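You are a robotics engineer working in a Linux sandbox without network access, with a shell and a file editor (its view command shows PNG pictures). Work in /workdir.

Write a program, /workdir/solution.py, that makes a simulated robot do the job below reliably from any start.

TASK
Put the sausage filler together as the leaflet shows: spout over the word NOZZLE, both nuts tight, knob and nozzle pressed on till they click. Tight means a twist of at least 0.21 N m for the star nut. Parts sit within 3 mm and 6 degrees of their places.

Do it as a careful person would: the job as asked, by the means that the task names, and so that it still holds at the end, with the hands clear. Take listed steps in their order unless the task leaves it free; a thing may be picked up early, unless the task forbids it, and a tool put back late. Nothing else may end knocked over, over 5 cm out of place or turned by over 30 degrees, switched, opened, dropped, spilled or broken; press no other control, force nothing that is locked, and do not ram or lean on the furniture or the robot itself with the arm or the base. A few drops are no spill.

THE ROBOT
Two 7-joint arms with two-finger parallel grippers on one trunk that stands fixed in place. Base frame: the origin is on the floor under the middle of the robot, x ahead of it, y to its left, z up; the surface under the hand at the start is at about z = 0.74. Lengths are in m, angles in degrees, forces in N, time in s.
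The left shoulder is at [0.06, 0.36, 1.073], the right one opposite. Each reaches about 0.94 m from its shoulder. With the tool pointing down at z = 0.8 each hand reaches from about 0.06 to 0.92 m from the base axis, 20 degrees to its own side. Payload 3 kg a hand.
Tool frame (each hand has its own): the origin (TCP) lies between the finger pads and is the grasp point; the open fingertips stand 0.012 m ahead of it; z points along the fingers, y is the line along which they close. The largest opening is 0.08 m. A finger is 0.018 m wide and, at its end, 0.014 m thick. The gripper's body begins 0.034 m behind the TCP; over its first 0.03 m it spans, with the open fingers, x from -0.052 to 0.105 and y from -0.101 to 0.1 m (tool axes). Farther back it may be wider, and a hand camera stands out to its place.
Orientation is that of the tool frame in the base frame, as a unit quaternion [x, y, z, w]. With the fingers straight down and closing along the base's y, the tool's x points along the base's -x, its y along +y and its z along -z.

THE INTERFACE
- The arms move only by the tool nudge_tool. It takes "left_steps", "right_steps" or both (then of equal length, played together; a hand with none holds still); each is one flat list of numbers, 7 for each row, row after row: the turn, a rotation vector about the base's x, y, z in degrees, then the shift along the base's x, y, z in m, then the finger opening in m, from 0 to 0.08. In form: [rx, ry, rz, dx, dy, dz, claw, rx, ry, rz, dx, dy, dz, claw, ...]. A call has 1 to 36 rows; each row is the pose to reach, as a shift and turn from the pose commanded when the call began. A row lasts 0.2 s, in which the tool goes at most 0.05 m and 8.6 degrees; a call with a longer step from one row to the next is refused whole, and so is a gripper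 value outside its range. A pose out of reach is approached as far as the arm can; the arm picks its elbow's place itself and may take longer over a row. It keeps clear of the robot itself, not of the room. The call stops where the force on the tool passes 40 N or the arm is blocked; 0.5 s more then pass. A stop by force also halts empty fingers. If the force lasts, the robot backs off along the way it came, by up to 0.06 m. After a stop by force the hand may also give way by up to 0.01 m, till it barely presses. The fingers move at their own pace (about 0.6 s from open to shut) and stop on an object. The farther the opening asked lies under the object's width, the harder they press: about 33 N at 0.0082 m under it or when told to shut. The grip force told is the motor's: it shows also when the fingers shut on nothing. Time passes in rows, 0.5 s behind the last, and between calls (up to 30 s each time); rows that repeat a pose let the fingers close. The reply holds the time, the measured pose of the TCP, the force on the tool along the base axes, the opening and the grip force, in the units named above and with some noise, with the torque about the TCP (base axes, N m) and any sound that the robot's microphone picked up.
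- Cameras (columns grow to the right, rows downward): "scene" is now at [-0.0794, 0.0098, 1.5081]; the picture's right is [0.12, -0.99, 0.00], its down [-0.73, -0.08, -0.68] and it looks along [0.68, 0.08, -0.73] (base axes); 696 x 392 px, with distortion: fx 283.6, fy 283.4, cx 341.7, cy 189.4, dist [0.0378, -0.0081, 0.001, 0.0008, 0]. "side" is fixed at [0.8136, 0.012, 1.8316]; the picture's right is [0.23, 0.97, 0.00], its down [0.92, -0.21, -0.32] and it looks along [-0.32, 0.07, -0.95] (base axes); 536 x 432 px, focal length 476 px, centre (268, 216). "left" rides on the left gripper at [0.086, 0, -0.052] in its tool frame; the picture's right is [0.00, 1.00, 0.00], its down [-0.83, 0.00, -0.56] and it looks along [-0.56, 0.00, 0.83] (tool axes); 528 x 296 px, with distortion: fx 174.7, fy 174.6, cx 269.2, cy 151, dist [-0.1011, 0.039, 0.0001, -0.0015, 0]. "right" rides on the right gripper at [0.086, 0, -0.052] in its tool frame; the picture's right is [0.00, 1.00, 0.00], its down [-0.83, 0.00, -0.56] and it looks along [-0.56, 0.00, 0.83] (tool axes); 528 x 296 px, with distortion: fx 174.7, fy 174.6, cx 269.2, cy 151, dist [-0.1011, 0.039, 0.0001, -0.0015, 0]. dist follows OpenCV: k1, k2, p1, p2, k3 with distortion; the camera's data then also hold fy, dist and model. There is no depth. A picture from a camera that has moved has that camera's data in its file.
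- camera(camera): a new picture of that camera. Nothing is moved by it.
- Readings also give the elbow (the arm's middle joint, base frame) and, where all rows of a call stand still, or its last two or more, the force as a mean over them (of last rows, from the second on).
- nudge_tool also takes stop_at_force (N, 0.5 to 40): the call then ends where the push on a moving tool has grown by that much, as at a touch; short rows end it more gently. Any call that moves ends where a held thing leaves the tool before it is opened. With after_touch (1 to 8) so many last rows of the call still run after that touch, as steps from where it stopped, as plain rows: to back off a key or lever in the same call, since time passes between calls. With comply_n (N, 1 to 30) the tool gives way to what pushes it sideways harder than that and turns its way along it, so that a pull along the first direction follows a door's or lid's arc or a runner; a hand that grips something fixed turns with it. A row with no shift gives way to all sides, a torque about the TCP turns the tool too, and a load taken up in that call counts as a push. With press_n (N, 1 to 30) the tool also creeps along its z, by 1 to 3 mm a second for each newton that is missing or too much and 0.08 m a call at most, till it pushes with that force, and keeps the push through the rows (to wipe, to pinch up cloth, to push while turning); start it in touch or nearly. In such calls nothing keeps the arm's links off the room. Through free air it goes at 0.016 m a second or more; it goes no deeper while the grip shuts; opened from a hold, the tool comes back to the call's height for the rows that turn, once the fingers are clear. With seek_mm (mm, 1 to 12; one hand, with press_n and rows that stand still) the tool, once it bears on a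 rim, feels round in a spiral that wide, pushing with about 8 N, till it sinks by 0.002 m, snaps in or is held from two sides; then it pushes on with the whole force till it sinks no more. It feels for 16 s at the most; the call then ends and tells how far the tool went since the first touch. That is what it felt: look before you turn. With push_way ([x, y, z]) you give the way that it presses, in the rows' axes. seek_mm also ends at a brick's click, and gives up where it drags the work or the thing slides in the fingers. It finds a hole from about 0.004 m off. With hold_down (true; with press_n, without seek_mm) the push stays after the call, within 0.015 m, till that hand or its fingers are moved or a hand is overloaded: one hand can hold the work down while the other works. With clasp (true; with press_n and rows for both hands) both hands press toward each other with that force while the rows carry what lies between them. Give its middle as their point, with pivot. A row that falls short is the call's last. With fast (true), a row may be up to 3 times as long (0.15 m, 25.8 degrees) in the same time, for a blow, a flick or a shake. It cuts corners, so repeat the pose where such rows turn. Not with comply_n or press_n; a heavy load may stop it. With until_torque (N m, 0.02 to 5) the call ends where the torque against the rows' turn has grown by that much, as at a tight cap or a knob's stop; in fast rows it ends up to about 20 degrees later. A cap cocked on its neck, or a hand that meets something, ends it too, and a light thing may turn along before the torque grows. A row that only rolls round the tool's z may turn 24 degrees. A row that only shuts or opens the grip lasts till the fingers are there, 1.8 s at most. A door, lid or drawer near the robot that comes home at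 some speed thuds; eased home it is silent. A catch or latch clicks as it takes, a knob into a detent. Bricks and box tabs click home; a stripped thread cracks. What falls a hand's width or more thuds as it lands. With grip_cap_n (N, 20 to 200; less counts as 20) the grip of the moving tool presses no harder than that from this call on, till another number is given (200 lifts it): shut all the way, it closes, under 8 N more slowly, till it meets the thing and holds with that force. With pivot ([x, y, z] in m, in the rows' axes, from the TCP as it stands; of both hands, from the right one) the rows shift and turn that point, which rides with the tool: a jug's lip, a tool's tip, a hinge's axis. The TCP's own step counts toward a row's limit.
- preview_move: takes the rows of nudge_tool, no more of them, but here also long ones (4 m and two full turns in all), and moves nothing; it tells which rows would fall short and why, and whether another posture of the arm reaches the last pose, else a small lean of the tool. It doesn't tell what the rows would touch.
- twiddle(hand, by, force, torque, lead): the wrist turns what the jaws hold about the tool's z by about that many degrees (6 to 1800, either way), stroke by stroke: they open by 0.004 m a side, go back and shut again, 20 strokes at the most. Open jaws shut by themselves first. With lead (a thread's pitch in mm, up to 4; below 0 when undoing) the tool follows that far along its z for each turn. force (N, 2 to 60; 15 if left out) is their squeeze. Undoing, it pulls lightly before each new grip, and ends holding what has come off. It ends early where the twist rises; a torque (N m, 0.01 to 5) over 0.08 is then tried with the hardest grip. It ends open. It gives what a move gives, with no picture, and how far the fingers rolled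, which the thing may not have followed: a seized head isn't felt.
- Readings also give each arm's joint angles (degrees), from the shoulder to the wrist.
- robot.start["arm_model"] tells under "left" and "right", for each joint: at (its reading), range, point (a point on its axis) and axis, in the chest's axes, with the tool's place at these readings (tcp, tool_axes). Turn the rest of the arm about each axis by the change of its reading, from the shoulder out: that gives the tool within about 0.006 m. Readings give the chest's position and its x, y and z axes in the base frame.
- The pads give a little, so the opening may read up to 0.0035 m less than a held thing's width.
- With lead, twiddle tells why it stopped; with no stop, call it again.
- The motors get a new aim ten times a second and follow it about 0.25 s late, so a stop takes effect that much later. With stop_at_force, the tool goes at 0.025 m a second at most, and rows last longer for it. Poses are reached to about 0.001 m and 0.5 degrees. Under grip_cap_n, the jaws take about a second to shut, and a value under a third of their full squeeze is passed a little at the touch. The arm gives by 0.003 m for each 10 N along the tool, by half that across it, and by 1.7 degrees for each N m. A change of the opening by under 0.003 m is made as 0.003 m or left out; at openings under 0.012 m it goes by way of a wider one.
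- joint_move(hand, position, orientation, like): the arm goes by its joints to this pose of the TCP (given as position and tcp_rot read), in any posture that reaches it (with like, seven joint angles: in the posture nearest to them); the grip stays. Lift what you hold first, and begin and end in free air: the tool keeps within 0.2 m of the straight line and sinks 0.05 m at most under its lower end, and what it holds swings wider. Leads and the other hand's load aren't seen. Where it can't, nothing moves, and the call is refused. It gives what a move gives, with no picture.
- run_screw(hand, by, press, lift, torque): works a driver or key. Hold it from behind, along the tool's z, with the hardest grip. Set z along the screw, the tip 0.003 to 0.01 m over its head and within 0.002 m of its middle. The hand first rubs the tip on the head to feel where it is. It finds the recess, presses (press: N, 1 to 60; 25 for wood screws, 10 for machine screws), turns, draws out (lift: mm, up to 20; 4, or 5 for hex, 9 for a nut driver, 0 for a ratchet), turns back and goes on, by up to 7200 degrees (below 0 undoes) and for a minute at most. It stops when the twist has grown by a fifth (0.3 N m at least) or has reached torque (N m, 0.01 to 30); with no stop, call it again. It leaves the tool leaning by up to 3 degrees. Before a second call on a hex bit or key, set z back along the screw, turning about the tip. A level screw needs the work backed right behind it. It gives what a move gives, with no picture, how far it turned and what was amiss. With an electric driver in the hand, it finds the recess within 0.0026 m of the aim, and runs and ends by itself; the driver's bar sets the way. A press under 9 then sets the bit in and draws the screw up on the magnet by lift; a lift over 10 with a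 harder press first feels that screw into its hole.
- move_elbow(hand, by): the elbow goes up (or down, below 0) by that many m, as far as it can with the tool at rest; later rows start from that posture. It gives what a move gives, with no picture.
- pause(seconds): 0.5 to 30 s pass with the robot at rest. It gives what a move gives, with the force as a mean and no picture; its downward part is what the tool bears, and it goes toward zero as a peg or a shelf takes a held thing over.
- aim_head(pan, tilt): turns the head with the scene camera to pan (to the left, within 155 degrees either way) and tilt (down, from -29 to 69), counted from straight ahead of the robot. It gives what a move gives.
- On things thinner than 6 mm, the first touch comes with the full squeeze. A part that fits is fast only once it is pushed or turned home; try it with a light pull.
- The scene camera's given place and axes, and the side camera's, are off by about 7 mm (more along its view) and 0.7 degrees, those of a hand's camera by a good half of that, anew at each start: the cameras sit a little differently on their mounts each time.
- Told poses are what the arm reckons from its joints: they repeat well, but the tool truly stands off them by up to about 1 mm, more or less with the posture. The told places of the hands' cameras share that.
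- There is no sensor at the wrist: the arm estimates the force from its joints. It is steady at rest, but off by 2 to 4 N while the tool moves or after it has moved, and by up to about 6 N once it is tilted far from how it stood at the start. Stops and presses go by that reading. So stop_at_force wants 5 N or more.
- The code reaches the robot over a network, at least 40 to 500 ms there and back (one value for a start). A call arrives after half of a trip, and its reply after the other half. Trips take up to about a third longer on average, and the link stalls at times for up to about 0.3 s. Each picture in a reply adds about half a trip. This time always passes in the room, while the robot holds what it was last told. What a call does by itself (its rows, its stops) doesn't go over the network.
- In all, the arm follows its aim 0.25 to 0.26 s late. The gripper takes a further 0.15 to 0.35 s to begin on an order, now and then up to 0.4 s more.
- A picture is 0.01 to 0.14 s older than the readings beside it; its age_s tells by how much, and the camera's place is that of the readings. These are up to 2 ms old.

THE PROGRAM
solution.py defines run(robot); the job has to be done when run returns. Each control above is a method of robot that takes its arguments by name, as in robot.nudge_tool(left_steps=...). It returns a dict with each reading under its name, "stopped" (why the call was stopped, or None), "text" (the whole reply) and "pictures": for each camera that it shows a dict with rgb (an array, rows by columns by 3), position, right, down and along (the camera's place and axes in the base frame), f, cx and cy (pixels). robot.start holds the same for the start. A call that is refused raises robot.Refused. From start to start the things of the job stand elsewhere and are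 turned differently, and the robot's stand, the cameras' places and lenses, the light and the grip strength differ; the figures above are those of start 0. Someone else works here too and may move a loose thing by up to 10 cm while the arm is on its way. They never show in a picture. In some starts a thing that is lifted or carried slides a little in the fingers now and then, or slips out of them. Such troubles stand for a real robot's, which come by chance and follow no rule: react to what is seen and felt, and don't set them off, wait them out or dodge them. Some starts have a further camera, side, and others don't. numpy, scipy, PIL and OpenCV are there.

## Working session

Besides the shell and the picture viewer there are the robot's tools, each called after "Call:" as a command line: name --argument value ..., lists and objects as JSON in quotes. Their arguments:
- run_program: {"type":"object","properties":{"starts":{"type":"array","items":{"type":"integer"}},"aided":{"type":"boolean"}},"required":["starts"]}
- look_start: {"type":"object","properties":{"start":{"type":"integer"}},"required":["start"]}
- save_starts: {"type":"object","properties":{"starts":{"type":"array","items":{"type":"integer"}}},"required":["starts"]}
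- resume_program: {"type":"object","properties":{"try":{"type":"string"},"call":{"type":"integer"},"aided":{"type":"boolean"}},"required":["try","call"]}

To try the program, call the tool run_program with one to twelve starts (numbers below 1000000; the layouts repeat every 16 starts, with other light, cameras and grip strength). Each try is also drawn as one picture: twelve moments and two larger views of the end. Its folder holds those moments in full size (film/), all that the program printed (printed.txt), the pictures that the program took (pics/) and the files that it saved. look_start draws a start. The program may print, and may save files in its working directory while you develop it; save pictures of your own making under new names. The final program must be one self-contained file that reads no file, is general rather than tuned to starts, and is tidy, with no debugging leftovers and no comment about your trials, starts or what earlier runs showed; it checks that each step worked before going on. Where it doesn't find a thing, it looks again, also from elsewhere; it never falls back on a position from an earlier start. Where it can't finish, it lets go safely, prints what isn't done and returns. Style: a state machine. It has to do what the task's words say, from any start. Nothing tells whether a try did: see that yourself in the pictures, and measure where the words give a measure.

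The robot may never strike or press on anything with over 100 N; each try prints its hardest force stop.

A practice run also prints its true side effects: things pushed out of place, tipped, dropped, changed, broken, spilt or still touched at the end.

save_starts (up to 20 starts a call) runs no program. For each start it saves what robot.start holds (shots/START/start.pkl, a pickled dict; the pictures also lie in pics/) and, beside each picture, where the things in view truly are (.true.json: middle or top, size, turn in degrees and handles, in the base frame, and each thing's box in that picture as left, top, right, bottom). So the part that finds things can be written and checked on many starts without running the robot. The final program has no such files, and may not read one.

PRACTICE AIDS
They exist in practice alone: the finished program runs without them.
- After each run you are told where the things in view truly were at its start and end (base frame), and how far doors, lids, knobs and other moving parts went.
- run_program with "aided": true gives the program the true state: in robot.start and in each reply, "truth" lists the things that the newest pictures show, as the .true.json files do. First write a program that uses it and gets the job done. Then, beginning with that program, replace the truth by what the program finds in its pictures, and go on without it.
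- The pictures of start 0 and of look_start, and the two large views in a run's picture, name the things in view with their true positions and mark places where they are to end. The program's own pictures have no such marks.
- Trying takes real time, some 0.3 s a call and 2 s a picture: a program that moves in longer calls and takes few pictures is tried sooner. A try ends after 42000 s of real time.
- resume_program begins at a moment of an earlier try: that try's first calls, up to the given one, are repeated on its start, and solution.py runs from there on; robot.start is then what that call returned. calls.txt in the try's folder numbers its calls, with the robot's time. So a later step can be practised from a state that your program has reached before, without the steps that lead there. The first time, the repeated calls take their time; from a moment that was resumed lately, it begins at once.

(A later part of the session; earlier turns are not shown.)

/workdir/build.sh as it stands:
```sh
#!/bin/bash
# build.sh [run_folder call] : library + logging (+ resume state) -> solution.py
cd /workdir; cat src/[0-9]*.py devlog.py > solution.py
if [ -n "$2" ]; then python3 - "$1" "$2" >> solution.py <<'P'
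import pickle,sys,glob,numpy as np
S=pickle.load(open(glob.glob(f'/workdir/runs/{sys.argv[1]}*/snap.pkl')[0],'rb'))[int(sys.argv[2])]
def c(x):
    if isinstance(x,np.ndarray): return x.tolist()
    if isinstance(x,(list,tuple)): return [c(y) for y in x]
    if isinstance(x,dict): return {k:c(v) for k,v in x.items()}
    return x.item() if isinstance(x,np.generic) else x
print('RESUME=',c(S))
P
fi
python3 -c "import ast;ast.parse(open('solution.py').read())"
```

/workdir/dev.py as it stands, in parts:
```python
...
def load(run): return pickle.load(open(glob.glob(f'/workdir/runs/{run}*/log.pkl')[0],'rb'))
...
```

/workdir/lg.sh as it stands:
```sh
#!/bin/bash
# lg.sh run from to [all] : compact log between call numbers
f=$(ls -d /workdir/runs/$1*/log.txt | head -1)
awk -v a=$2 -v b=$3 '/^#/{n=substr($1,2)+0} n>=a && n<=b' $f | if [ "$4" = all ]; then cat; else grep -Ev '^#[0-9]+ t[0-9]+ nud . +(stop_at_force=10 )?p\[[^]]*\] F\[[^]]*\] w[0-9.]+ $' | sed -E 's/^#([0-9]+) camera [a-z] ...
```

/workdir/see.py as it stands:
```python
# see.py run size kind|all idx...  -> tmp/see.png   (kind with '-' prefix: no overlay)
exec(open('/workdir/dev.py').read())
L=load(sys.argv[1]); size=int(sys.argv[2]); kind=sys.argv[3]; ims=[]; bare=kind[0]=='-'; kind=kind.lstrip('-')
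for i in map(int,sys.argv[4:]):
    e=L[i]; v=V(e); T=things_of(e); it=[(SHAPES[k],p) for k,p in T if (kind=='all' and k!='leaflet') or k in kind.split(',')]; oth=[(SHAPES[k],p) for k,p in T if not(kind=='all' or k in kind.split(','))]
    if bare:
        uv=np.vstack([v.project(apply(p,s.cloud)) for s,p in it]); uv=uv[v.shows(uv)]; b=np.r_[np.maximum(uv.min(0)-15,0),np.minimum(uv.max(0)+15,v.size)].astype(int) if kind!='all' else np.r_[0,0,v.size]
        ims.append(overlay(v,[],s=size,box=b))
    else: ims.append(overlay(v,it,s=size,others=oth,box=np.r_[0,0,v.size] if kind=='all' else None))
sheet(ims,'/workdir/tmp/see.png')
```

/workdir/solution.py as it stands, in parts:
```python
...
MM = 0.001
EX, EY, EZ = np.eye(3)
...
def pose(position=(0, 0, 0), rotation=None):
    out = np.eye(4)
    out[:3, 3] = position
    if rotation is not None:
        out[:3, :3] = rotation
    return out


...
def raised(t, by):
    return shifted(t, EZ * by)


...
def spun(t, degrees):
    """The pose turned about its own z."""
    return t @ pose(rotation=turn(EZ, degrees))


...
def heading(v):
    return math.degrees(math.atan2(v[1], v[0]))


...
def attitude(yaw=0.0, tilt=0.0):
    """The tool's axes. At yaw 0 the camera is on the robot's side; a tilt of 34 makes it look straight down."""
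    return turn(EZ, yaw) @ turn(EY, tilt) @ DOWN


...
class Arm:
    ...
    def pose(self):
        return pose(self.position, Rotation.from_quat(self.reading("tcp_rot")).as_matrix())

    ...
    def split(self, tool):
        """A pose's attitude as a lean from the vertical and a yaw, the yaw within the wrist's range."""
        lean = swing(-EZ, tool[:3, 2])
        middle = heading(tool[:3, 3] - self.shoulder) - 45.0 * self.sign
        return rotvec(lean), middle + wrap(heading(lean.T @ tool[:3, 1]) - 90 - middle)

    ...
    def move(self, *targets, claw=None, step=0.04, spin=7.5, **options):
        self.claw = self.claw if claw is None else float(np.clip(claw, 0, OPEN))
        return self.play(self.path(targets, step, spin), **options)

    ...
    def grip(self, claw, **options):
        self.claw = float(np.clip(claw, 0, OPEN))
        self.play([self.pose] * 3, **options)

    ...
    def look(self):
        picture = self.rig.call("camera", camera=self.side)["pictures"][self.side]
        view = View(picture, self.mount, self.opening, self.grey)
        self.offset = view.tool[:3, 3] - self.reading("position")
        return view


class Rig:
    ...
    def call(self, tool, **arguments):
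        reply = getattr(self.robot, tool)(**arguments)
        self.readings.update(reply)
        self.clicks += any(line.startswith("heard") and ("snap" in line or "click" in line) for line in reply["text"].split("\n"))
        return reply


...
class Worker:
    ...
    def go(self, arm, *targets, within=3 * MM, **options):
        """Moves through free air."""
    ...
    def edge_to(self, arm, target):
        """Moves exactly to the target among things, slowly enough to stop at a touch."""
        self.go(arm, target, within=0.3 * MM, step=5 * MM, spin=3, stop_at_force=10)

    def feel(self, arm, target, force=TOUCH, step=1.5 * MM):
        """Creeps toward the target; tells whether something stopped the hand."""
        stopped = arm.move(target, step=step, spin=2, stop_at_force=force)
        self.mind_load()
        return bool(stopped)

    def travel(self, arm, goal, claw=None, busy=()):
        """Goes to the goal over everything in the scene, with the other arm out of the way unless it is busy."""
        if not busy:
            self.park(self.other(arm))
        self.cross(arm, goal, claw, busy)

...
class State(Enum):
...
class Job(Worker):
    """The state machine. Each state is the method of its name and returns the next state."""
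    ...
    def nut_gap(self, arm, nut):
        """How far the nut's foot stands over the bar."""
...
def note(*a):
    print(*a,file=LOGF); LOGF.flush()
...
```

```bash
cd /workdir; ./lg.sh 018 0 75 all | cut -c1-190 | head -120
```

```text
== PLAN step9 after call 0
== PICK step9 nozzle right direct=True cost12.1 room8 lean29 w26
#1 t1132 nud r p[426.8 -234.8 868.6] F[0.7, -1.6, 1.2] w0.0446 
#2 camera right [0]
 follow nozzle 0.42 [407.9 -223. 765.] ax[0.88 -0.474 -0.028] yaw1.9 err[-2. -0. 1.] tilt92/95
#3 t1134 nud r p[426.1 -232.3 829.2] F[-1.1, -1.4, 0.9] w0.0446 
#4 camera right [1]
 follow nozzle 0.35 [407.7 -222.7 765.8] ax[0.88 -0.475 -0.021] yaw15.7 err[-2. 0. 2.] tilt91/95
#5 t1136 nud r p[426.2 -231.5 794.1] F[-0.4, -1.1, 0.9] w0.0446 
#6 camera right [2]
 follow nozzle 0.35 [407.5 -222.5 766.5] ax[0.879 -0.476 -0.029] yaw-14.3 err[-2. 0. 2.] tilt92/95
#7 t1138 nud r sf=10 p[425.2 -231.7 795.2] F[-1.4, -1.9, 0.6] w0.0446 
#8 t1139 nud r sf=10 p[426.1 -230.7 795.5] F[-1.0, -2.7, 0.1] w0.0446 
#9 t1142 nud r sf=7.0 p[425.3 -231.2 769.8] F[-0.6, -1.9, -0.1] w0.0446 
#10 t1144 nud r p[425.3 -231.2 769.9] F[-0.5, -1.9, -0.1] w0.0248 
#11 t1146 nud r p[425.1 -231.7 809.1] F[-0.6, -1.1, -0.2] w0.0248 
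#12 camera right [3]
 load 0.61 [-12.9 0.1 8.6] ax[0.932 -0.005 -0.363] yaw-177.5 err[2. -3. 1.] tilt95/95
== AIM step9 nozzle
#13 t1152 nud r p[506.4 18.5 871.3] F[0.4, -2.8, -0.3] w0.0248 
#14 t1154 nud r p[509.7 29.1 840.2] F[-1.3, -1.7, 0.7] w0.0248 
#15 camera right [4]
 load 0.61 [-12.5 0. 9.6] ax[0.927 -0.004 -0.374] yaw-177.5 err[-3. -1. 1.] tilt89/90
 stand True 0.45 [595.8 30. 752.3] ax[0. 0.001 1.] yaw0.5 err[1. 0. 2.] tilt0/0
 stand True 0.45 [596. 30.1 752.2] ax[0. 0.001 1.] yaw0.5 err[1. 0. 2.] tilt0/0
 base [596.1 28.8 768.2] yaw1.2
#16 t1160 nud l p[594.9 29.3 1022.3] F[-0.4, -2.2, -1.1] w0.0 
#17 t1164 nud l sf=7.0 p[596.1 28.3 1002.3] F[0.3, -0.9, 0.6] w0.0 TOUCH
#18 t1168 nud l press_n=24.0 hold_down=True p[596.6 27.8 1002.1] F[-2.3, 0.1, 23.1] w0.0 
#19 t1169 nud r sf=10 p[510.1 29. 840.7] F[-0.4, -1.5, -0.1] w0.0248 
#20 camera right [5]
 load 0.61 [-12.5 0. 9.6] ax[0.927 -0.004 -0.375] yaw-177.5 err[-2. -1. 0.] tilt89/90
 stand True 0.48 [596.4 30. 752.1] ax[0. 0.001 1.] yaw0.5 err[1. 0. 2.] tilt0/0
 stand True 0.47 [596.4 30.1 752.] ax[0. 0.001 1.] yaw0.5 err[1. 0. 2.] tilt0/0
 base [596.5 28.8 768.] yaw1.2
#21 t1173 nud r sf=10 p[515.5 28.3 790.9] F[0.0, -1.9, 0.7] w0.0248 
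#22 camera right [6]
 load 0.63 [-12.5 0.1 9.5] ax[0.927 -0.005 -0.374] yaw-177.5 err[-3. -1. 1.] tilt90/91
 stand True 0.43 [598.2 29.9 752.6] ax[0. 0.001 1.] yaw-0.2 err[3. -0. 2.] tilt0/0
 stand True 0.46 [595.9 30. 752.5] ax[0. 0.001 1.] yaw0.6 err[1. 0. 2.] tilt0/0
 base [596.1 28.7 768.5] yaw1.2
#23 t1175 nud r sf=10 p[520.9 28.3 791.4] F[-0.6, -1.3, 0.0] w0.0248 
#24 camera right [7]
 load 0.64 [-12.5 0.1 9.5] ax[0.927 -0.005 -0.375] yaw-177.5 err[-2. -1. 1.] tilt90/91
 stand True 0.46 [598.2 29.8 752.9] ax[0. 0.001 1.] yaw-0.3 err[3. -0. 2.] tilt0/0
 stand True 0.45 [595.7 30. 752.8] ax[0. 0.001 1.] yaw0.7 err[1. 0. 2.] tilt0/0
 base [596. 28.6 768.8] ax[-0. 0.001 1.] yaw1.3
== INSERT step9 nozzle
#25 t1177 nud r sf=10 p[521.7 28.5 791.8] F[0.0, -1.2, 0.0] w0.0248 
#26 t1179 nud r sf=10 p[522.2 28.5 791.8] F[-0.7, -0.6, -0.3] w0.0248 
#27 t1181 nud r sf=7.0 p[527.5 27.9 790.1] F[2.5, -0.9, -0.9] w0.0248 TOUCH
 left 13.4 [-1.7 -0.4]
 left 13.4 [-1.7 -0.4]
#28 t1183 nud r press_n=28.0 p[538.3 28.8 790.] F[-24.6, -7.9, 0.8] w0.0248 
#29 t1186 nud r press_n=28.0 p[541. 29.4 790.] F[-27.8, -6.5, 2.5] w0.0248 
#30 t1189 nud r press_n=28.0 p[541.2 29.4 790.] F[-27.2, -6.4, 2.1] w0.0248 
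#31 t1190 nud r p[541.3 29.4 790.] F[-6.9, -1.2, -3.6] w0.0248 
#32 camera right [8]
 load 0.63 [-12.3 -0. 9.6] ax[0.924 -0.003 -0.382] yaw-177.5 err[-2. -1. 1.] tilt90/91
#33 t1192 nud r p[540.9 29.8 790.1] F[-8.7, -0.9, -1.0] w0.0376 
#34 t1195 nud r sf=12 p[526.7 27.8 833.6] F[0.3, -0.6, 0.3] w0.0376 
== CHECK step9 nozzle
#35 camera right [9]
#36 t1197 nud l p[597.2 28.7 1002.4] F[3.2, -2.3, 3.9] w0.0 
#37 t1198 nud l p[595.8 28.5 1040.1] F[0.9, -1.3, -0.9] w0.0 
#38 t1203 nud l p[348.9 500. 1100.2] F[0.7, 0.2, -1.2] w0.0 
#39 t1207 nud r p[456.7 19. 902.8] F[0.7, -1.5, 0.4] w0.0799 
#40 camera right [10]
 stand True 0.5 [601.1 30.8 752.8] ax[0. 0.001 1.] yaw0.1 err[0. -1. 2.] tilt0/0
 check PRESS 0.37 [559.4 28.7 785.9] ax[-0.999 -0.038 -0.027] yaw-136.1 err[1. -1. -0.] tilt92/91
== PRESS step9 nozzle
#41 t1213 nud r p[349.8 -498.6 1099.6] F[0.4, -1.5, -0.2] w0.0799 
#42 t1219 nud l p[449.7 25.6 782.8] F[0.2, -0.3, -1.3] w0.0 
#43 t1225 nud r p[601.2 31.2 1024.] F[0.3, -0.7, 0.1] w0.0 
#44 t1229 nud r sf=7.0 p[601.3 30.7 1002.8] F[0.4, -2.1, 1.6] w0.0 TOUCH
#45 t1233 nud r press_n=24.0 hold_down=True p[601.6 31.2 1002.7] F[-5.2, -5.4, 24.2] w0.0 
#46 t1236 nud l sf=7.0 p[464.5 25.2 782.8] F[-2.7, -0.8, -1.6] w0.0 TOUCH
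 left 2.0 [-1.4 -0.2]
#47 t1239 nud l press_n=30.0 p[474.2 24.7 782.2] F[-29.4, 0.4, 2.3] w0.0 heard: snap
#48 t1241 nud l p[474.4 25.2 782.6] F[-11.6, -1.1, 0.3] w0.0 
#49 t1243 nud l p[462.6 25.5 823.3] F[1.0, -0.7, -2.0] w0.0 
#50 t1244 nud l p[459.7 25. 821.7] F[1.6, -1.0, -1.5] w0.0 
== CHECK step9 nozzle
#51 camera left [11]
#52 t1246 nud r p[603.2 30.4 1002.9] F[3.0, -1.4, 6.8] w0.0 
#53 t1248 nud r p[601. 31.2 1039.8] F[0.0, -1.8, -0.1] w0.0 
#54 t1249 nud r p[603.7 30.1 1042.5] F[0.3, -1.8, -0.5] w0.0 
#55 t1254 nud r p[349.5 -498.7 1100.] F[-0.8, -2.0, 0.6] w0.0 
 stand True 0.54 [608.9 32.2 752.9] ax[0. 0.001 1.] yaw0.2 err[-0. 0. 2.] tilt0/0
 check PRESS 0.16 [565.3 29.8 787.] ax[-1. -0.019 0.008] yaw28.6 err[-3. 1. 3.] tilt90/91
== PRESS step9 nozzle
#56 t1256 nud l p[454.7 27.9 788.3] F[0.9, -0.2, -1.8] w0.0 
#57 t1261 nud r p[609.2 32.7 1024.3] F[-0.3, -1.2, 0.6] w0.0 
#58 t1266 nud r sf=7.0 p[608.7 32.3 1002.8] F[-0.7, -1.7, 0.6] w0.0 TOUCH
#59 t1270 nud r press_n=24.0 hold_down=True p[609.6 32.8 1002.6] F[-6.7, -5.8, 24.7] w0.0 
#60 t1274 nud l sf=7.0 p[474.1 28.3 787.1] F[-1.3, -0.4, -1.0] w0.0 TOUCH
 left 3.8 [-0.4 -0.5]
#61 t1277 nud l press_n=30.0 p[484.8 27.3 786.2] F[-25.0, -2.2, 5.4] w0.0 
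#62 t1278 nud l p[484.9 28. 786.6] F[-11.9, -1.7, 0.9] w0.0 
#63 t1280 nud l p[473.9 28.7 827.1] F[-0.1, -1.3, -1.8] w0.0 
#64 t1282 nud l p[470.3 27.6 826.4] F[0.7, -1.1, -1.6] w0.0 
== CHECK step9 nozzle
#65 camera left [12]
#66 t1284 nud r p[611.6 32.3 1002.9] F[4.0, -1.1, 5.6] w0.0 
#67 t1285 nud r p[608.9 32.8 1039.1] F[1.0, -1.9, 0.3] w0.0 
#68 t1286 nud r p[611.8 31.5 1042.7] F[-0.6, -1.1, -0.7] w0.0 
#69 t1291 nud r p[349.2 -498.4 1101.1] F[0.1, -3.7, 1.2] w0.0 
 stand True 0.44 [611.3 32.7 752.9] ax[0. 0.001 1.] yaw0.7 err[-8. -0. 2.] tilt0/0
 check PLAN 0.09 [565.3 29.8 787.] ax[-1. -0.019 0.008] yaw28.6 err[-14. 1. 2.] tilt90/91
== PLAN step9 after call 69
== SEARCH step9 nozzle
#70 t1298 nud l p[491.5 13.1 949.6] F[0.7, 0.4, -1.6] w0.0799 
#71 t1300 nud l p[492.2 12.1 872.8] F[0.6, 0.3, -1.1] w0.0799 
#72 camera left [13]
#73 t1307 nud l p[482.3 52.3 930.5] F[0.8, -2.6, -1.5] w0.0799 
#74 camera left [14]
#75 t1311 nud l p[482.5 5.7 929.8] F[0.6, -0.2, -1.1] w0.0799 
```

View /workdir/runs/018_start0/film.png

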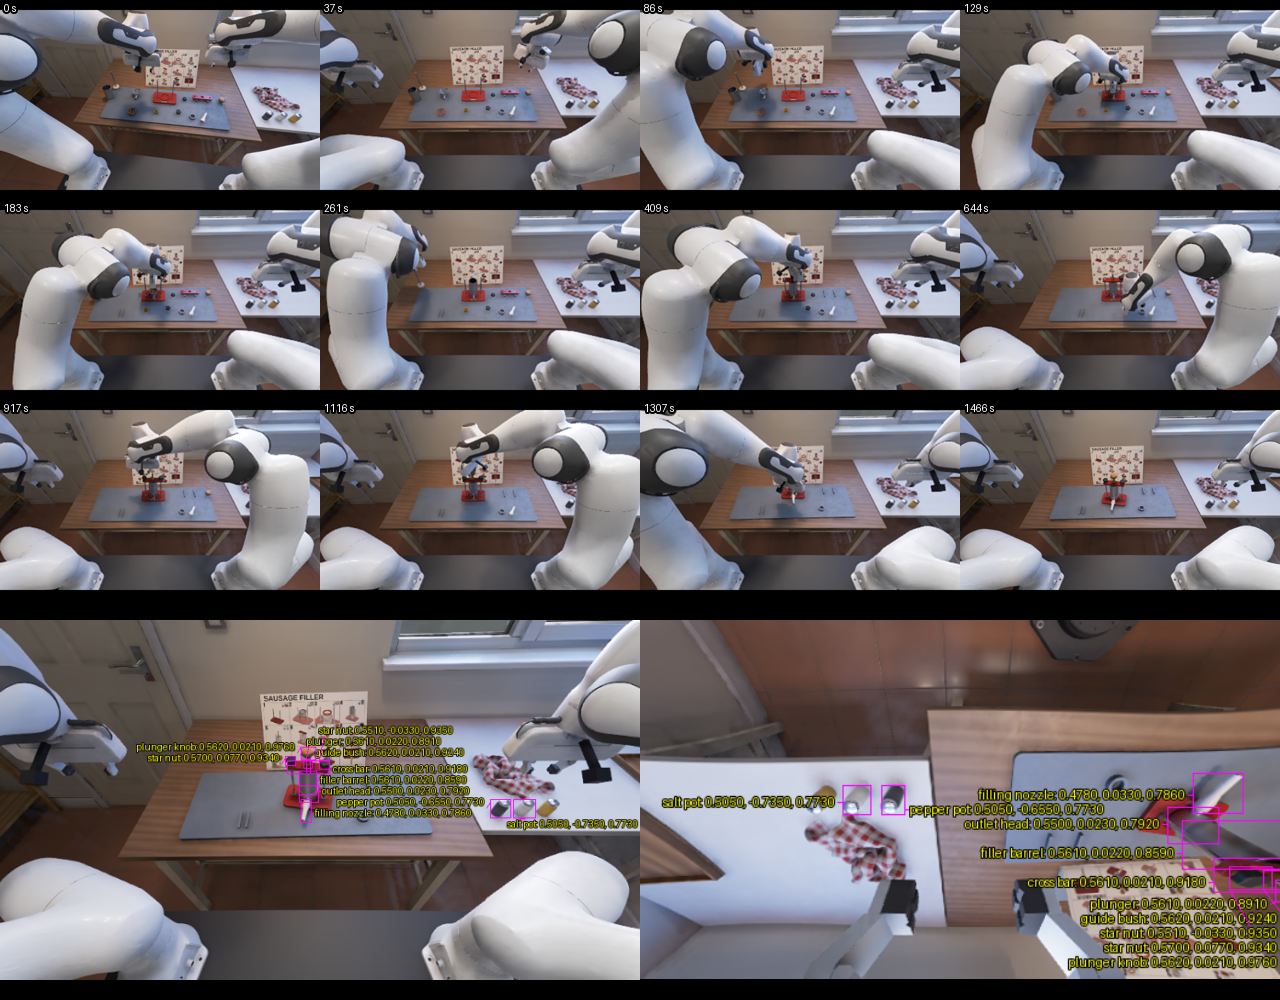

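```bash
cd /workdir; ./lg.sh 018 75 140 all | cut -c1-150 | grep -v camera | head -75; python3 see.py 018 420 nozzle,stand 8 9 10 11 12 13
```

```text
#75 t1311 nud l p[482.5 5.7 929.8] F[0.6, -0.2, -1.1] w0.0799 
 closely nozzle True 0.03 [581.5 30.3 787.2] ax[-0.964 -0.071 -0.257] yaw-173.4 err[4. -1. -9.] tilt105/91
== PLAN step9 after call 76
== PICK step9 nozzle right direct=True cost15.6 room4 lean40 w26
#77 t1318 nud l p[349. 500. 1099.7] F[-0.7, -1.1, -1.5] w0.0799 
#78 t1324 nud r p[560.5 29.9 885.7] F[0.1, -1.6, 0.4] w0.0446 
 follow nozzle 0.33 [580.8 28.9 786.3] ax[-0.97 -0.062 -0.235] yaw-174.2 err[3. -2. -9.] tilt104/91
#80 t1326 nud r p[559.5 28.6 845.6] F[0.5, -1.2, 0.1] w0.0446 
 follow nozzle 0.23 [581.1 29.2 785.9] ax[-0.972 -0.067 -0.225] yaw-174.9 err[3. -2. -9.] tilt103/91
#82 t1328 nud r p[560.2 29. 809.8] F[-0.1, -0.8, 0.6] w0.0446 
 follow nozzle 0.06 [581.1 29.2 785.9] ax[-0.972 -0.067 -0.225] yaw-174.9 err[3. -2. -9.] tilt103/91
== PLAN step9 after call 83
== SEARCH step9 nozzle
#84 t1335 nud r p[350.2 -498.6 1100.3] F[0.7, -1.7, 0.2] w0.0446 
#85 t1340 nud l p[499.5 49.6 930.] F[-0.3, -0.7, -1.8] w0.0799 
#87 t1346 nud l p[513. 11. 933.4] F[0.2, -1.0, -1.3] w0.0799 
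#89 t1352 nud l p[501.3 5.4 978.5] F[-1.5, -0.8, -1.3] w0.0799 
#90 t1355 nud l p[500.2 4. 929.7] F[0.2, -0.1, -2.0] w0.0799 
 closely nozzle True 0.47 [580.1 29.9 785.5] ax[-0.998 -0.052 -0.029] yaw-124.8 err[1. -0. -1.] tilt92/91
== PLAN step9 after call 91
== PICK step9 nozzle left direct=False cost7.9 room8 lean0 w15
#92 t1370 nud l p[521.2 27. 888.8] F[1.4, -0.4, -1.3] w0.034 
 follow nozzle 0.33 [580.1 30. 785.6] ax[-0.998 -0.047 -0.032] yaw-131.9 err[1. -0. -1.] tilt92/91
#94 t1372 nud l p[521.4 26.9 848.3] F[1.2, -0.8, -1.8] w0.034 
 follow nozzle 0.3 [580. 29.8 785.4] ax[-0.999 -0.046 -0.024] yaw-129.3 err[1. -0. -1.] tilt91/91
#96 t1374 nud l p[521. 28.3 814.] F[1.0, -0.4, -1.5] w0.034 
 follow nozzle 0.24 [579.7 29.9 785.4] ax[-0.999 -0.046 -0.012] yaw-103.6 err[0. -0. -0.] tilt91/91
#98 t1375 nud l sf=10 p[521.1 26.8 815.1] F[1.4, -0.3, -1.8] w0.034 
#99 t1376 nud l sf=10 p[521.1 27.1 814.1] F[1.4, -0.6, -1.5] w0.034 
#100 t1379 nud l sf=7.0 p[520.9 28.2 789.6] F[0.2, -1.8, -0.9] w0.034 
#101 t1381 nud l p[520.8 28.1 789.8] F[0.1, -1.9, -0.3] w0.0145 
#102 t1383 nud l p[522.4 29.6 824.1] F[7.8, 0.5, -13.3] w0.0145 
#103 t1384 nud l p[520.8 28.5 829.9] F[8.5, 0.8, -15.6] w0.0149 
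 load 0.70 [-50. -0. 19.] ax[0.945 -0. -0.326] yaw-172.8 err[-5. -0. 5.] tilt70/71
== SET_DOWN step9 nozzle
!! SETBACK there is no place for the nozzle
== RECOVER step9 nozzle
#105 t1387 nud l p[519.2 28. 860.3] F[3.3, -0.8, -11.8] w0.0145 
== SET_DOWN step9 nozzle
!! SETBACK there is no place for the nozzle
== RECOVER step9 nozzle
#106 t1389 nud l p[519.7 27.9 891.4] F[3.1, -0.7, -9.7] w0.0149 
== SET_DOWN step9 nozzle
!! SETBACK there is no place for the nozzle
== RECOVER step9 nozzle
#107 t1392 nud l p[518.2 27.4 891.9] F[-6.2, 0.3, 1.4] w0.0277 
#108 t1395 nud l sf=12 p[517.4 25.9 937.9] F[-3.7, -0.1, -4.7] w0.0277 
== PLAN step9 after call 108
== SEARCH step9 nozzle
#109 t1398 nud l p[491.4 51.4 936.9] F[-7.0, 3.1, 8.1] w0.0799 
#110 t1399 nud l p[490.5 51.4 930.4] F[-7.1, 5.6, 10.3] w0.0799 
#112 t1403 nud l p[501.4 34.1 977.1] F[0.8, 6.2, -0.7] w0.0799 the force on the tool passed its limit at 53 N ; the commanded pose is now the measured
!! SETBACK the left hand didn't get there: the force on the tool passed its limit at 53 N ; the commanded pose is now the measured one
== RECOVER step9 nozzle
#113 t1405 nud l p[501.5 34.5 977.1] F[1.0, 6.2, -0.5] w0.0799 
#114 t1408 nud l sf=15 p[501.6 35. 1021.4] F[1.3, 5.6, 0.7] w0.0799 
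== PLAN step9 after call 114
== SEARCH step9 nozzle
#115 t1412 nud l p[490.1 47.9 947.6] F[-0.7, 0.3, 0.5] w0.0799 the force on the tool passed its limit at 41 N ; the commanded pose is now the measured
!! SETBACK the left hand didn't get there: the force on the tool passed its limit at 41 N ; the commanded pose is now the measured one
== RECOVER step9 nozzle
#116 t1414 nud l p[489.9 47.5 947.8] F[-0.8, -0.1, 0.3] w0.0799 
#117 t1416 nud l sf=15 p[489.6 47.6 992.8] F[0.1, -1.3, -3.4] w0.0799 
== PLAN step9 after call 117
== SEARCH step9 nozzle
#118 t1419 nud l p[493.6 48.3 942.5] F[-5.1, 2.0, 27.5] w0.0799 
#119 t1420 nud l p[493.4 47.9 943.8] F[-1.0, -1.4, -1.1] w0.0799 the force on the tool passed its limit at 58 N ; the commanded pose is now the measur
!! SETBACK the left hand didn't get there: the force on the tool passed its limit at 58 N ; the commanded pose is now the measured one
== RECOVER step9 nozzle
#120 t1421 nud l p[493.9 47.9 943.8] F[-1.6, -0.1, 2.9] w0.0799 
#121 t1424 nud l sf=15 p[493.8 48.2 987.5] F[-1.1, -0.6, -2.7] w0.0799 
== PLAN step9 after call 121
== SEARCH step9 nozzle
#122 t1427 nud l p[493.5 48.8 942.7] F[-1.6, 1.1, 24.6] w0.0799 
#123 t1428 nud l p[494.8 47.6 942.8] F[-1.9, 0.2, 1.9] w0.0799 the force on the tool passed its limit at 53 N ; the commanded pose is now the measured
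```

View /workdir/tmp/see.png

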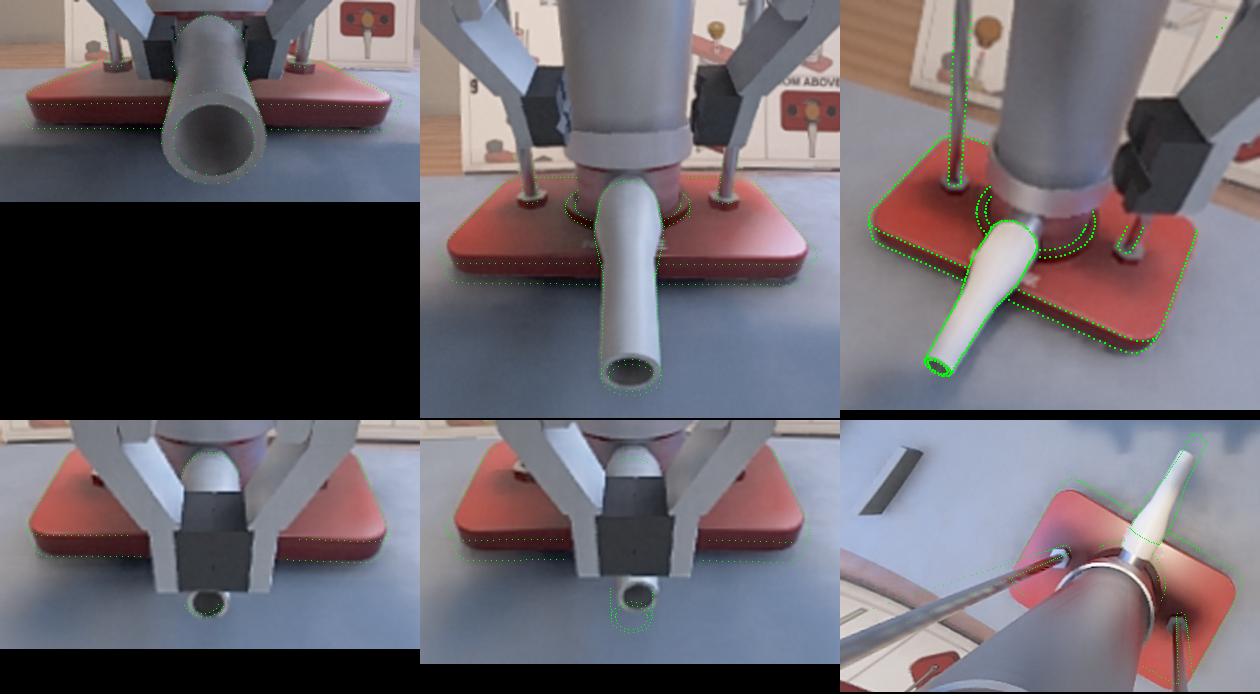

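```bash
cd /workdir; cat > exp/nut.py <<'P'

def _exp(self):
    arm=self.rig.right; rig=self.rig
    M=lambda: rig.readings['right_moment'][2]
    for nut in [t for t in self.scene.fitted if t.kind=='nut'][::-1]:
        tool=pose(nut.pose[:3,3]+EZ*23*MM,attitude(40))
        self.travel(arm,raised(tool,0.04),0.047); self.nut_gap(arm,nut)
        tool=pose(nut.pose[:3,3]+EZ*23*MM,tool[:3,:3])
        self.edge_to(arm,raised(tool,0.02)); self.feel(arm,tool,step=3*MM)
        rig.call('pause',seconds=1.0); note('M0',M())
        arm.grip(0.0); rig.call('pause',seconds=1.0); note('Mgrip',M(),arm.opening,rig.readings['right_finger_force'])
        start=arm.pose
        for k in range(1,19):
            arm.move(spun(start,k*(1 if k<7 else 1+(k-6)*0.25)),spin=1); r=rig.call('pause',seconds=0.6)
            note('turn',k,round(heading(start[:3,0])-heading(arm.pose[:3,0]),1),'M',M(),'w',arm.opening,[l for l in r['text'].split('\n') if 'heard' in l])
        arm.grip(0.047); note('nut yaw',heading(nut.pose[:3,0])); self.go(arm,raised(arm.pose,0.04)); self.nut_gap(arm,nut); note('nut yaw',heading(nut.pose[:3,0]))
    return State.END
Job.plan=_exp
P
./build.sh 017 336; cat exp/nut.py >> solution.py
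```

```text
(no output)
```

Call:
resume_program --try "017_start0" --call 336 --aided true

```text
start 0: the program ran to its end; ended at 1233 s after 95 calls; force stops 0; side effects: none; picture: runs/019_start0/film.png
truly, at the start (base frame, m): outlet head middle [0.599, 0.25, 0.775], turned -90.0 degrees; sealing ring middle [0.445, 0.25, 0.762], turned -90.0 degrees; filler barrel middle [0.562, 0.452, 0.804], turned 8.0 degrees; plunger middle [0.673, 0.441, 0.835], turned -85.0 degrees; cross bar middle [0.62, -0.25, 0.772], turned -90.0 degrees; guide bush middle [0.455, 0.078, 0.762], turned 57.0 degrees; star nut middle [0.598, -0.121, 0.763], turned -30.0 degrees; star nut middle [0.471, -0.075, 0.763], turned -2.0 degrees; plunger knob middle [0.614, -0.391, 0.767], turned 55.0 degrees; filling nozzle middle [0.445, -0.245, 0.763], turned -27.0 degrees; filler stand middle [0.595, 0.03, 0.846], turned -90.0 degrees; grey chopping board middle [0.535, 0.03, 0.753], turned -90.0 degrees; leaflet middle [0.839, -0.001, 0.873], turned -87.0 degrees
truly, at the end (base frame, m): outlet head middle [0.584, 0.029, 0.792], turned -89.0 degrees; sealing ring middle [0.595, 0.029, 0.804], turned -146.0 degrees; filler barrel middle [0.595, 0.03, 0.859], turned -24.0 degrees; plunger middle [0.595, 0.03, 0.891], turned -133.0 degrees; cross bar middle [0.595, 0.03, 0.918], turned -91.0 degrees; guide bush middle [0.595, 0.03, 0.924], turned 57.0 degrees; star nut middle [0.594, -0.026, 0.935], turned -102.0 degrees; star nut middle [0.595, 0.086, 0.934], turned -108.0 degrees; plunger knob middle [0.614, -0.391, 0.767], turned 55.0 degrees; filling nozzle middle [0.447, -0.243, 0.763], turned 43.0 degrees; filler stand middle [0.595, 0.03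, 0.846], turned -90.0 degrees; grey chopping board middle [0.535, 0.03, 0.753], turned -90.0 degrees; leaflet middle [0.839, -0.001, 0.873], turned -87.0 degrees
```

```bash
cd /workdir; grep -E "^(M|turn|nut yaw|  left)|heard|Trace|Error" runs/019*/log.txt | cut -c1-120 | paste - - | head -40
```

```text
  left -38.1 [-41.1  39.5]	M0 0.44
Mgrip 0.64 0.03 33.3	turn 1 0.6 M 0.66 w 0.03 []
turn 2 1.9 M 0.88 w 0.03 []	turn 3 3.0 M 0.87 w 0.03 []
turn 4 4.1 M 0.66 w 0.03 []	turn 5 4.8 M 0.72 w 0.0304 []
turn 6 5.9 M 0.74 w 0.0304 []	turn 7 8.9 M 0.75 w 0.0304 []
turn 8 11.9 M 0.71 w 0.0307 []	turn 9 16.0 M 0.6 w 0.0307 []
turn 10 20.1 M 0.43 w 0.031 []	turn 11 25.3 M 0.22 w 0.031 []
turn 12 30.2 M 0.04 w 0.0307 []	turn 13 35.8 M 0.02 w 0.03 []
turn 14 -318.9 M 0.24 w 0.0297 []	turn 15 -311.0 M 0.22 w 0.0307 []
turn 16 -303.9 M 0.22 w 0.031 []	turn 17 -296.1 M 0.08 w 0.031 []
turn 18 -287.6 M 0.01 w 0.03 []	nut yaw 168.91480064532107
  left -37.9 [-41.3  39.8]	nut yaw -126.02371597739224
  left -37.8 [ 37.8 -39.4]	M0 0.25
Mgrip 0.22 0.03 33.5	turn 1 0.6 M 0.31 w 0.03 []
turn 2 2.1 M 0.23 w 0.03 []	turn 3 3.2 M 0.35 w 0.03 []
turn 4 3.7 M 0.33 w 0.03 []	turn 5 5.1 M 0.28 w 0.03 []
turn 6 6.2 M 0.29 w 0.03 []	turn 7 8.8 M 0.26 w 0.03 []
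turn 8 11.9 M 0.26 w 0.03 []	turn 9 15.8 M 0.39 w 0.03 []
turn 10 19.7 M 0.45 w 0.03 []	turn 11 24.8 M 0.44 w 0.03 []
turn 12 30.1 M 0.48 w 0.03 []	turn 13 35.6 M 0.44 w 0.03 []
turn 14 -318.1 M 0.46 w 0.03 []	turn 15 -311.2 M 0.45 w 0.03 []
turn 16 -304.1 M 0.39 w 0.03 []	turn 17 -296.2 M 0.35 w 0.03 []
turn 18 -288.2 M 0.42 w 0.03 []	nut yaw 21.469744802331405
  left -37.3 [ 37.6 -39.3]	nut yaw 25.04856293980159
```

```bash
cd /workdir; cat > exp/nut.py <<'P'

def _exp(self):
    arm=self.rig.right; rig=self.rig
    def M(n=4):
        v=[rig.call('pause',seconds=0.5)['right_moment'][2] for _ in range(n)]; return np.mean(v),np.std(v)
    def truth():
        arm.look(); return [(round(x['centre'][1],3),x['centre'][2],x.get('turn')) for x in rig.truth if x['name']=='star nut']
    self.go(arm,raised(arm.pose,0.04))
    A,B=[t for t in self.scene.fitted if t.kind=='nut']
    for name,nut,n in (('B',B,4),('A',A,5),('B',B,3),('A',A,3),('B',B,2),('A',A,2)):
        tool=pose(nut.pose[:3,3]+EZ*23*MM,attitude(60))
        self.travel(arm,raised(tool,0.04),0.047); self.nut_gap(arm,nut)
        tool=pose(nut.pose[:3,3]+EZ*23*MM,tool[:3,:3])
        self.edge_to(arm,raised(tool,0.02)); self.feel(arm,tool,step=3*MM)
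        for k in range(n):
            arm.move(tool); arm.grip(0.0); w0=arm.opening
            arm.move(raised(spun(tool,72),-0.25*MM),spin=6); m1=M(); w1=arm.opening
            arm.grip(0.047); m0=M()
            g=self.nut_gap(arm,nut)
            note('R',name,k,'M %.2f (%.2f) open %.2f (%.2f) diff %.2f'%(*m1,*m0,m1[0]-m0[0]),w0,w1,'gap %.1f'%((nut.pose[2,3]-self.scene.stand.pose[2,3])*1e3-171.5),'spin %.0f'%(heading(nut.pose[:3,0])%72),truth())
        self.go(arm,raised(arm.pose,0.04))
    return State.END
Job.plan=_exp
P
./build.sh 017 336; cat exp/nut.py >> solution.py; python3 -c "
import pickle;L=pickle.load(open('runs/019_start0/log.pkl','rb'));print([x for x in L[0]['truth'] if 'nut' in x['name']][0])"
```

```text
{'name': 'star nut', 'centre': [0.595, -0.026, 0.935], 'size': [0.032, 0.03, 0.022], 'yaw': -33.0, 'tilt': 0, 'foot_top_z': [0.924, 0.946]}
```

Call:
resume_program --try "017_start0" --call 311 --aided true

```text
start 0: the program ran to its end; ended at 1280 s after 302 calls; force stops 0; side effects: none; picture: runs/020_start0/film.png
truly, at the start (base frame, m): outlet head middle [0.599, 0.25, 0.775], turned -90.0 degrees; sealing ring middle [0.445, 0.25, 0.762], turned -90.0 degrees; filler barrel middle [0.562, 0.452, 0.804], turned 8.0 degrees; plunger middle [0.673, 0.441, 0.835], turned -85.0 degrees; cross bar middle [0.62, -0.25, 0.772], turned -90.0 degrees; guide bush middle [0.455, 0.078, 0.762], turned 57.0 degrees; star nut middle [0.598, -0.121, 0.763], turned -30.0 degrees; star nut middle [0.471, -0.075, 0.763], turned -2.0 degrees; plunger knob middle [0.614, -0.391, 0.767], turned 55.0 degrees; filling nozzle middle [0.445, -0.245, 0.763], turned -27.0 degrees; filler stand middle [0.595, 0.03, 0.846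], turned -90.0 degrees; grey chopping board middle [0.535, 0.03, 0.753], turned -90.0 degrees; leaflet middle [0.839, -0.001, 0.873], turned -87.0 degrees
truly, at the end (base frame, m): outlet head middle [0.584, 0.029, 0.791], turned -88.0 degrees; sealing ring middle [0.595, 0.029, 0.804], turned -146.0 degrees; filler barrel middle [0.595, 0.03, 0.859], turned -24.0 degrees; plunger middle [0.595, 0.03, 0.89], turned -132.0 degrees; cross bar middle [0.595, 0.029, 0.918], turned -90.0 degrees; guide bush middle [0.595, 0.029, 0.924], turned 58.0 degrees; star nut middle [0.594, -0.026, 0.935], turned 152.0 degrees; star nut middle [0.595, 0.086, 0.935], turned -41.0 degrees; plunger knob middle [0.614, -0.391, 0.767], turned 55.0 degrees; filling nozzle middle [0.447, -0.243, 0.763], turned 43.0 degrees; filler stand middle [0.595, 0.03, 0.846], turned -90.0 degrees; grey chopping board middle [0.535, 0.03, 0.753], turned -90.0 degrees; leaflet middle [0.839, -0.001, 0.873], turned -87.0 degrees
```

```bash
cd /workdir; grep -E "^R |heard|Trace|Error|SETB" runs/020*/log.txt | cut -c1-170
```

```text
R B 0 M -0.02 (0.00) open -0.06 (0.00) diff 0.04 0.031 0.031 gap 0.1 spin 53 [(-0.026, 0.936, None), (0.086, 0.936, None)]
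R B 1 M 0.18 (0.00) open 0.16 (0.00) diff 0.01 0.031 0.0307 gap -0.0 spin 52 [(-0.026, 0.936, None), (0.086, 0.935, None)]
R B 2 M 0.17 (0.00) open 0.16 (0.00) diff 0.01 0.031 0.031 gap -0.5 spin 52 [(-0.026, 0.936, None), (0.086, 0.935, None)]
R B 3 M 0.22 (0.00) open 0.17 (0.01) diff 0.05 0.031 0.031 gap -0.8 spin 52 [(-0.026, 0.936, None), (0.086, 0.935, None)]
R A 0 M 0.19 (0.00) open 0.16 (0.00) diff 0.03 0.03 0.03 gap -0.1 spin 8 [(-0.026, 0.936, None), (0.086, 0.935, None)]
R A 1 M 0.08 (0.02) open 0.11 (0.00) diff -0.03 0.0297 0.03 gap -0.7 spin 10 [(-0.026, 0.935, None), (0.086, 0.935, None)]
R A 2 M 0.24 (0.00) open 0.24 (0.01) diff -0.00 0.03 0.03 gap -0.4 spin 6 [(-0.026, 0.935, None), (0.086, 0.935, None)]
R A 3 M 0.21 (0.00) open 0.24 (0.00) diff -0.03 0.03 0.03 gap -1.1 spin 7 [(-0.026, 0.935, None), (0.086, 0.935, None)]
R A 4 M 0.13 (0.00) open 0.12 (0.00) diff 0.01 0.03 0.03 gap -1.1 spin 8 [(-0.026, 0.935, None), (0.086, 0.935, None)]
R B 0 M 0.28 (0.07) open 0.20 (0.00) diff 0.08 0.0307 0.0307 gap -0.8 spin 52 [(-0.026, 0.935, None), (0.086, 0.935, None)]
R B 1 M 0.24 (0.04) open 0.04 (0.01) diff 0.20 0.0307 0.031 gap -0.9 spin 19 [(-0.026, 0.935, None), (0.086, 0.935, None)]
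R B 2 M 0.34 (0.08) open 0.10 (0.00) diff 0.24 0.0307 0.0304 gap -0.9 spin 13 [(-0.026, 0.935, None), (0.086, 0.935, None)]
R A 0 M 0.16 (0.12) open 0.27 (0.01) diff -0.11 0.03 0.031 gap -1.1 spin 65 [(-0.026, 0.935, None), (0.086, 0.935, None)]
R A 1 M 0.11 (0.09) open 0.17 (0.00) diff -0.06 0.031 0.031 gap -0.7 spin 65 [(-0.026, 0.935, None), (0.086, 0.935, None)]
R A 2 M 0.19 (0.17) open 0.19 (0.00) diff 0.00 0.031 0.0314 gap -0.8 spin 63 [(-0.026, 0.935, None), (0.086, 0.935, None)]
R B 0 M 0.44 (0.07) open 0.25 (0.00) diff 0.19 0.0307 0.0307 gap -1.0 spin 12 [(-0.026, 0.935, None), (0.086, 0.935, None)]
R B 1 M 0.40 (0.07) open 0.17 (0.00) diff 0.23 0.0307 0.0307 gap -0.8 spin 12 [(-0.026, 0.935, None), (0.086, 0.935, None)]
R A 0 M 0.16 (0.03) open 0.24 (0.00) diff -0.08 0.031 0.0314 gap -0.9 spin 64 [(-0.026, 0.935, None), (0.086, 0.935, None)]
R A 1 M 0.16 (0.15) open 0.19 (0.00) diff -0.03 0.0314 0.0314 gap -0.8 spin 63 [(-0.026, 0.935, None), (0.086, 0.935, None)]
```

```bash
cd /workdir
python3 -c "
import pickle;L=pickle.load(open('runs/018_start0/log.pkl','rb'))
for k in (0,3,7,10):print([x for x in L[k]['truth'] if 'nozzle' in x['name']][0])"; cat see.py; grep -n "def refine_profile" -A32 dev.py; cat t26.py
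```

```text
{'name': 'filling nozzle', 'centre': [0.447, -0.243, 0.763], 'size': [0.026, 0.026, 0.085], 'yaw': 43.0, 'tilt': 95, 'foot_top_z': [0.743, 0.783]}
{'name': 'filling nozzle', 'centre': [0.447, -0.243, 0.802], 'size': [0.026, 0.026, 0.085], 'yaw': 43.0, 'tilt': 95, 'foot_top_z': [0.782, 0.821]}
{'name': 'filling nozzle', 'centre': [0.496, 0.027, 0.786], 'size': [0.026, 0.026, 0.085], 'yaw': -91.0, 'tilt': 91, 'foot_top_z': [0.769, 0.802]}
{'name': 'filling nozzle', 'centre': [0.516, 0.028, 0.785], 'size': [0.026, 0.026, 0.085], 'yaw': -91.0, 'tilt': 91, 'foot_top_z': [0.768, 0.801]}
# see.py run size kind|all idx...  -> tmp/see.png   (kind with '-' prefix: no overlay)
exec(open('/workdir/dev.py').read())
L=load(sys.argv[1]); size=int(sys.argv[2]); kind=sys.argv[3]; ims=[]; bare=kind[0]=='-'; kind=kind.lstrip('-')
for i in map(int,sys.argv[4:]):
    e=L[i]; v=V(e); T=things_of(e); it=[(SHAPES[k],p) for k,p in T if (kind=='all' and k!='leaflet') or k in kind.split(',')]; oth=[(SHAPES[k],p) for k,p in T if not(kind=='all' or k in kind.split(','))]
    if bare:
        uv=np.vstack([v.project(apply(p,s.cloud)) for s,p in it]); uv=uv[v.shows(uv)]; b=np.r_[np.maximum(uv.min(0)-15,0),np.minimum(uv.max(0)+15,v.size)].astype(int) if kind!='all' else np.r_[0,0,v.size]
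        ims.append(overlay(v,[],s=size,box=b))
    else: ims.append(overlay(v,it,s=size,others=oth,box=np.r_[0,0,v.size] if kind=='all' else None))
sheet(ims,'/workdir/tmp/see.png')
31:def refine_profile(shape,obs,reach=2.0,sd=1.0):
32-    """obs: list of (view,pose,others). prints LS corrections of the profile vertices"""
33-    offs=np.cumsum([0]+[2*len(l.profile) for l in shape.lathes]); n=offs[-1]; H=np.eye(n)/sd**2; g=np.zeros(n); 
34-    for v,pl,others in obs:
35-        P,uv,nr,rim=outline_in(v,shape,pl,others,1500)
36-        if len(P)==0: continue
37-        m,tr=v.match(uv,nr,reach); w=tr/(1+(m/(0.5*reach))**2)*0.3
38-        slope=np.stack([np.sum((v.project(P+1e-4*e)-uv)*nr,1) for e in np.eye(3)],1)*1e4*MM
39-        loc=apply(inverse(pl),P)
40-        for p,sl,mm,ww in zip(loc,slope@pl[:3,:3],m,w):
41-            best=None
42-            for li,l in enumerate(shape.lathes):
43-                q=apply(l.back,p); sc=l.scale[int((math.atan2(q[1],q[0])+np.pi)*360/np.pi)] if not l.round else 1
44-                rz_=np.array([flat(q)/sc,q[2]]); a=l.profile; b=np.roll(a,-1,0)
45-                s=np.clip(np.sum((rz_-a)*(b-a),1)/np.maximum(np.sum((b-a)**2,1),1e-12),0,1); d=np.linalg.norm(a+(b-a)*s[:,None]-rz_,axis=1); i=d.argmin()
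46-                if best is None or d[i]<best[0]: best=(d[i],li,i,s[i],l.frame[:3,:3]@unit([q[0],q[1],0])*(1 if l.round else min(sc,1)),l.frame[:3,2])
47-            _,li,i,s,er,ez=best; J=np.zeros(n); k=len(shape.lathes[li].profile)
48-            for j,ws in ((i,1-s),((i+1)%k,s)): J[offs[li]+2*j]+=ws*sl@er; J[offs[li]+2*j+1]+=ws*sl@ez
49-            H+=ww*np.outer(J,J); g+=ww*J*mm
50-    d=np.linalg.solve(H,g); s=np.sqrt(np.diag(np.linalg.inv(H)))
51-    for li,l in enumerate(shape.lathes):
52-        dd=d[offs[li]:offs[li+1]].reshape(-1,2); ss=s[offs[li]:offs[li+1]].reshape(-1,2)
53-        print('   ',' '.join(f"({p[0]+e[0]:.1f}{'?' if q[0]>0.6*sd else ''},{p[1]+e[1]:.1f}{'?' if q[1]>0.6*sd else ''})" for p,e,q in zip(l.profile/MM,dd,ss)))
54-def load(run): return pickle.load(open(glob.glob(f'/workdir/runs/{run}*/log.pkl')[0],'rb'))
55-def V(e): return View(e['pic'],e['mount'],e['opening'])
56-def truths(k):
57-    T={}
58-    out=[]
59-    for f in sorted(glob.glob(f'/workdir/shots/{k}/pics/*.true.json')):
60-        for t in json.load(open(f))['things']:
61-            key=(t['name'],tuple(t['centre']))
62-            if key not in T: T[key]=1; out.append(t)
63-    return out
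exec(open('/workdir/dev.py').read())
from collections import defaultdict
O=defaultdict(list)
for k in range(16):
    vs,st=surveys(k); TP=pickle.load(open('/workdir/tmp/trueposes.pkl','rb'))[k]
    for kind,p,_ in TP+[('stand',st,0),('holder',st@at_mm(-150,-200),0)]:
        if angle(p[:3,2],EZ)>4 or kind not in sys.argv[1:]: continue
        oth=[(SHAPES[a],q) for a,q,_ in TP+[('stand',st,0)] if np.linalg.norm(q[:3,3]-p[:3,3])>0.005]
        p=turned(p,swing(p[:3,2],EZ),p[:3,3]); p[2,3]=0.752+{'ring':.008,'bar':.014}.get(kind,0); nv=nearest(vs,p[:3,3],6)
        q=fit(SHAPES[kind],p,nv,leeway([0.003,0.003,1e-5],[0.02,0.02,4]),oth,(3,2,1.5,1.2))
        O[kind]+=[(v,q,oth) for v in nv[::2 if kind=='stand' else 1]][:4]
for kind,o in O.items(): print(kind); refine_profile(SHAPES[kind],o,1.5,1.0)
```

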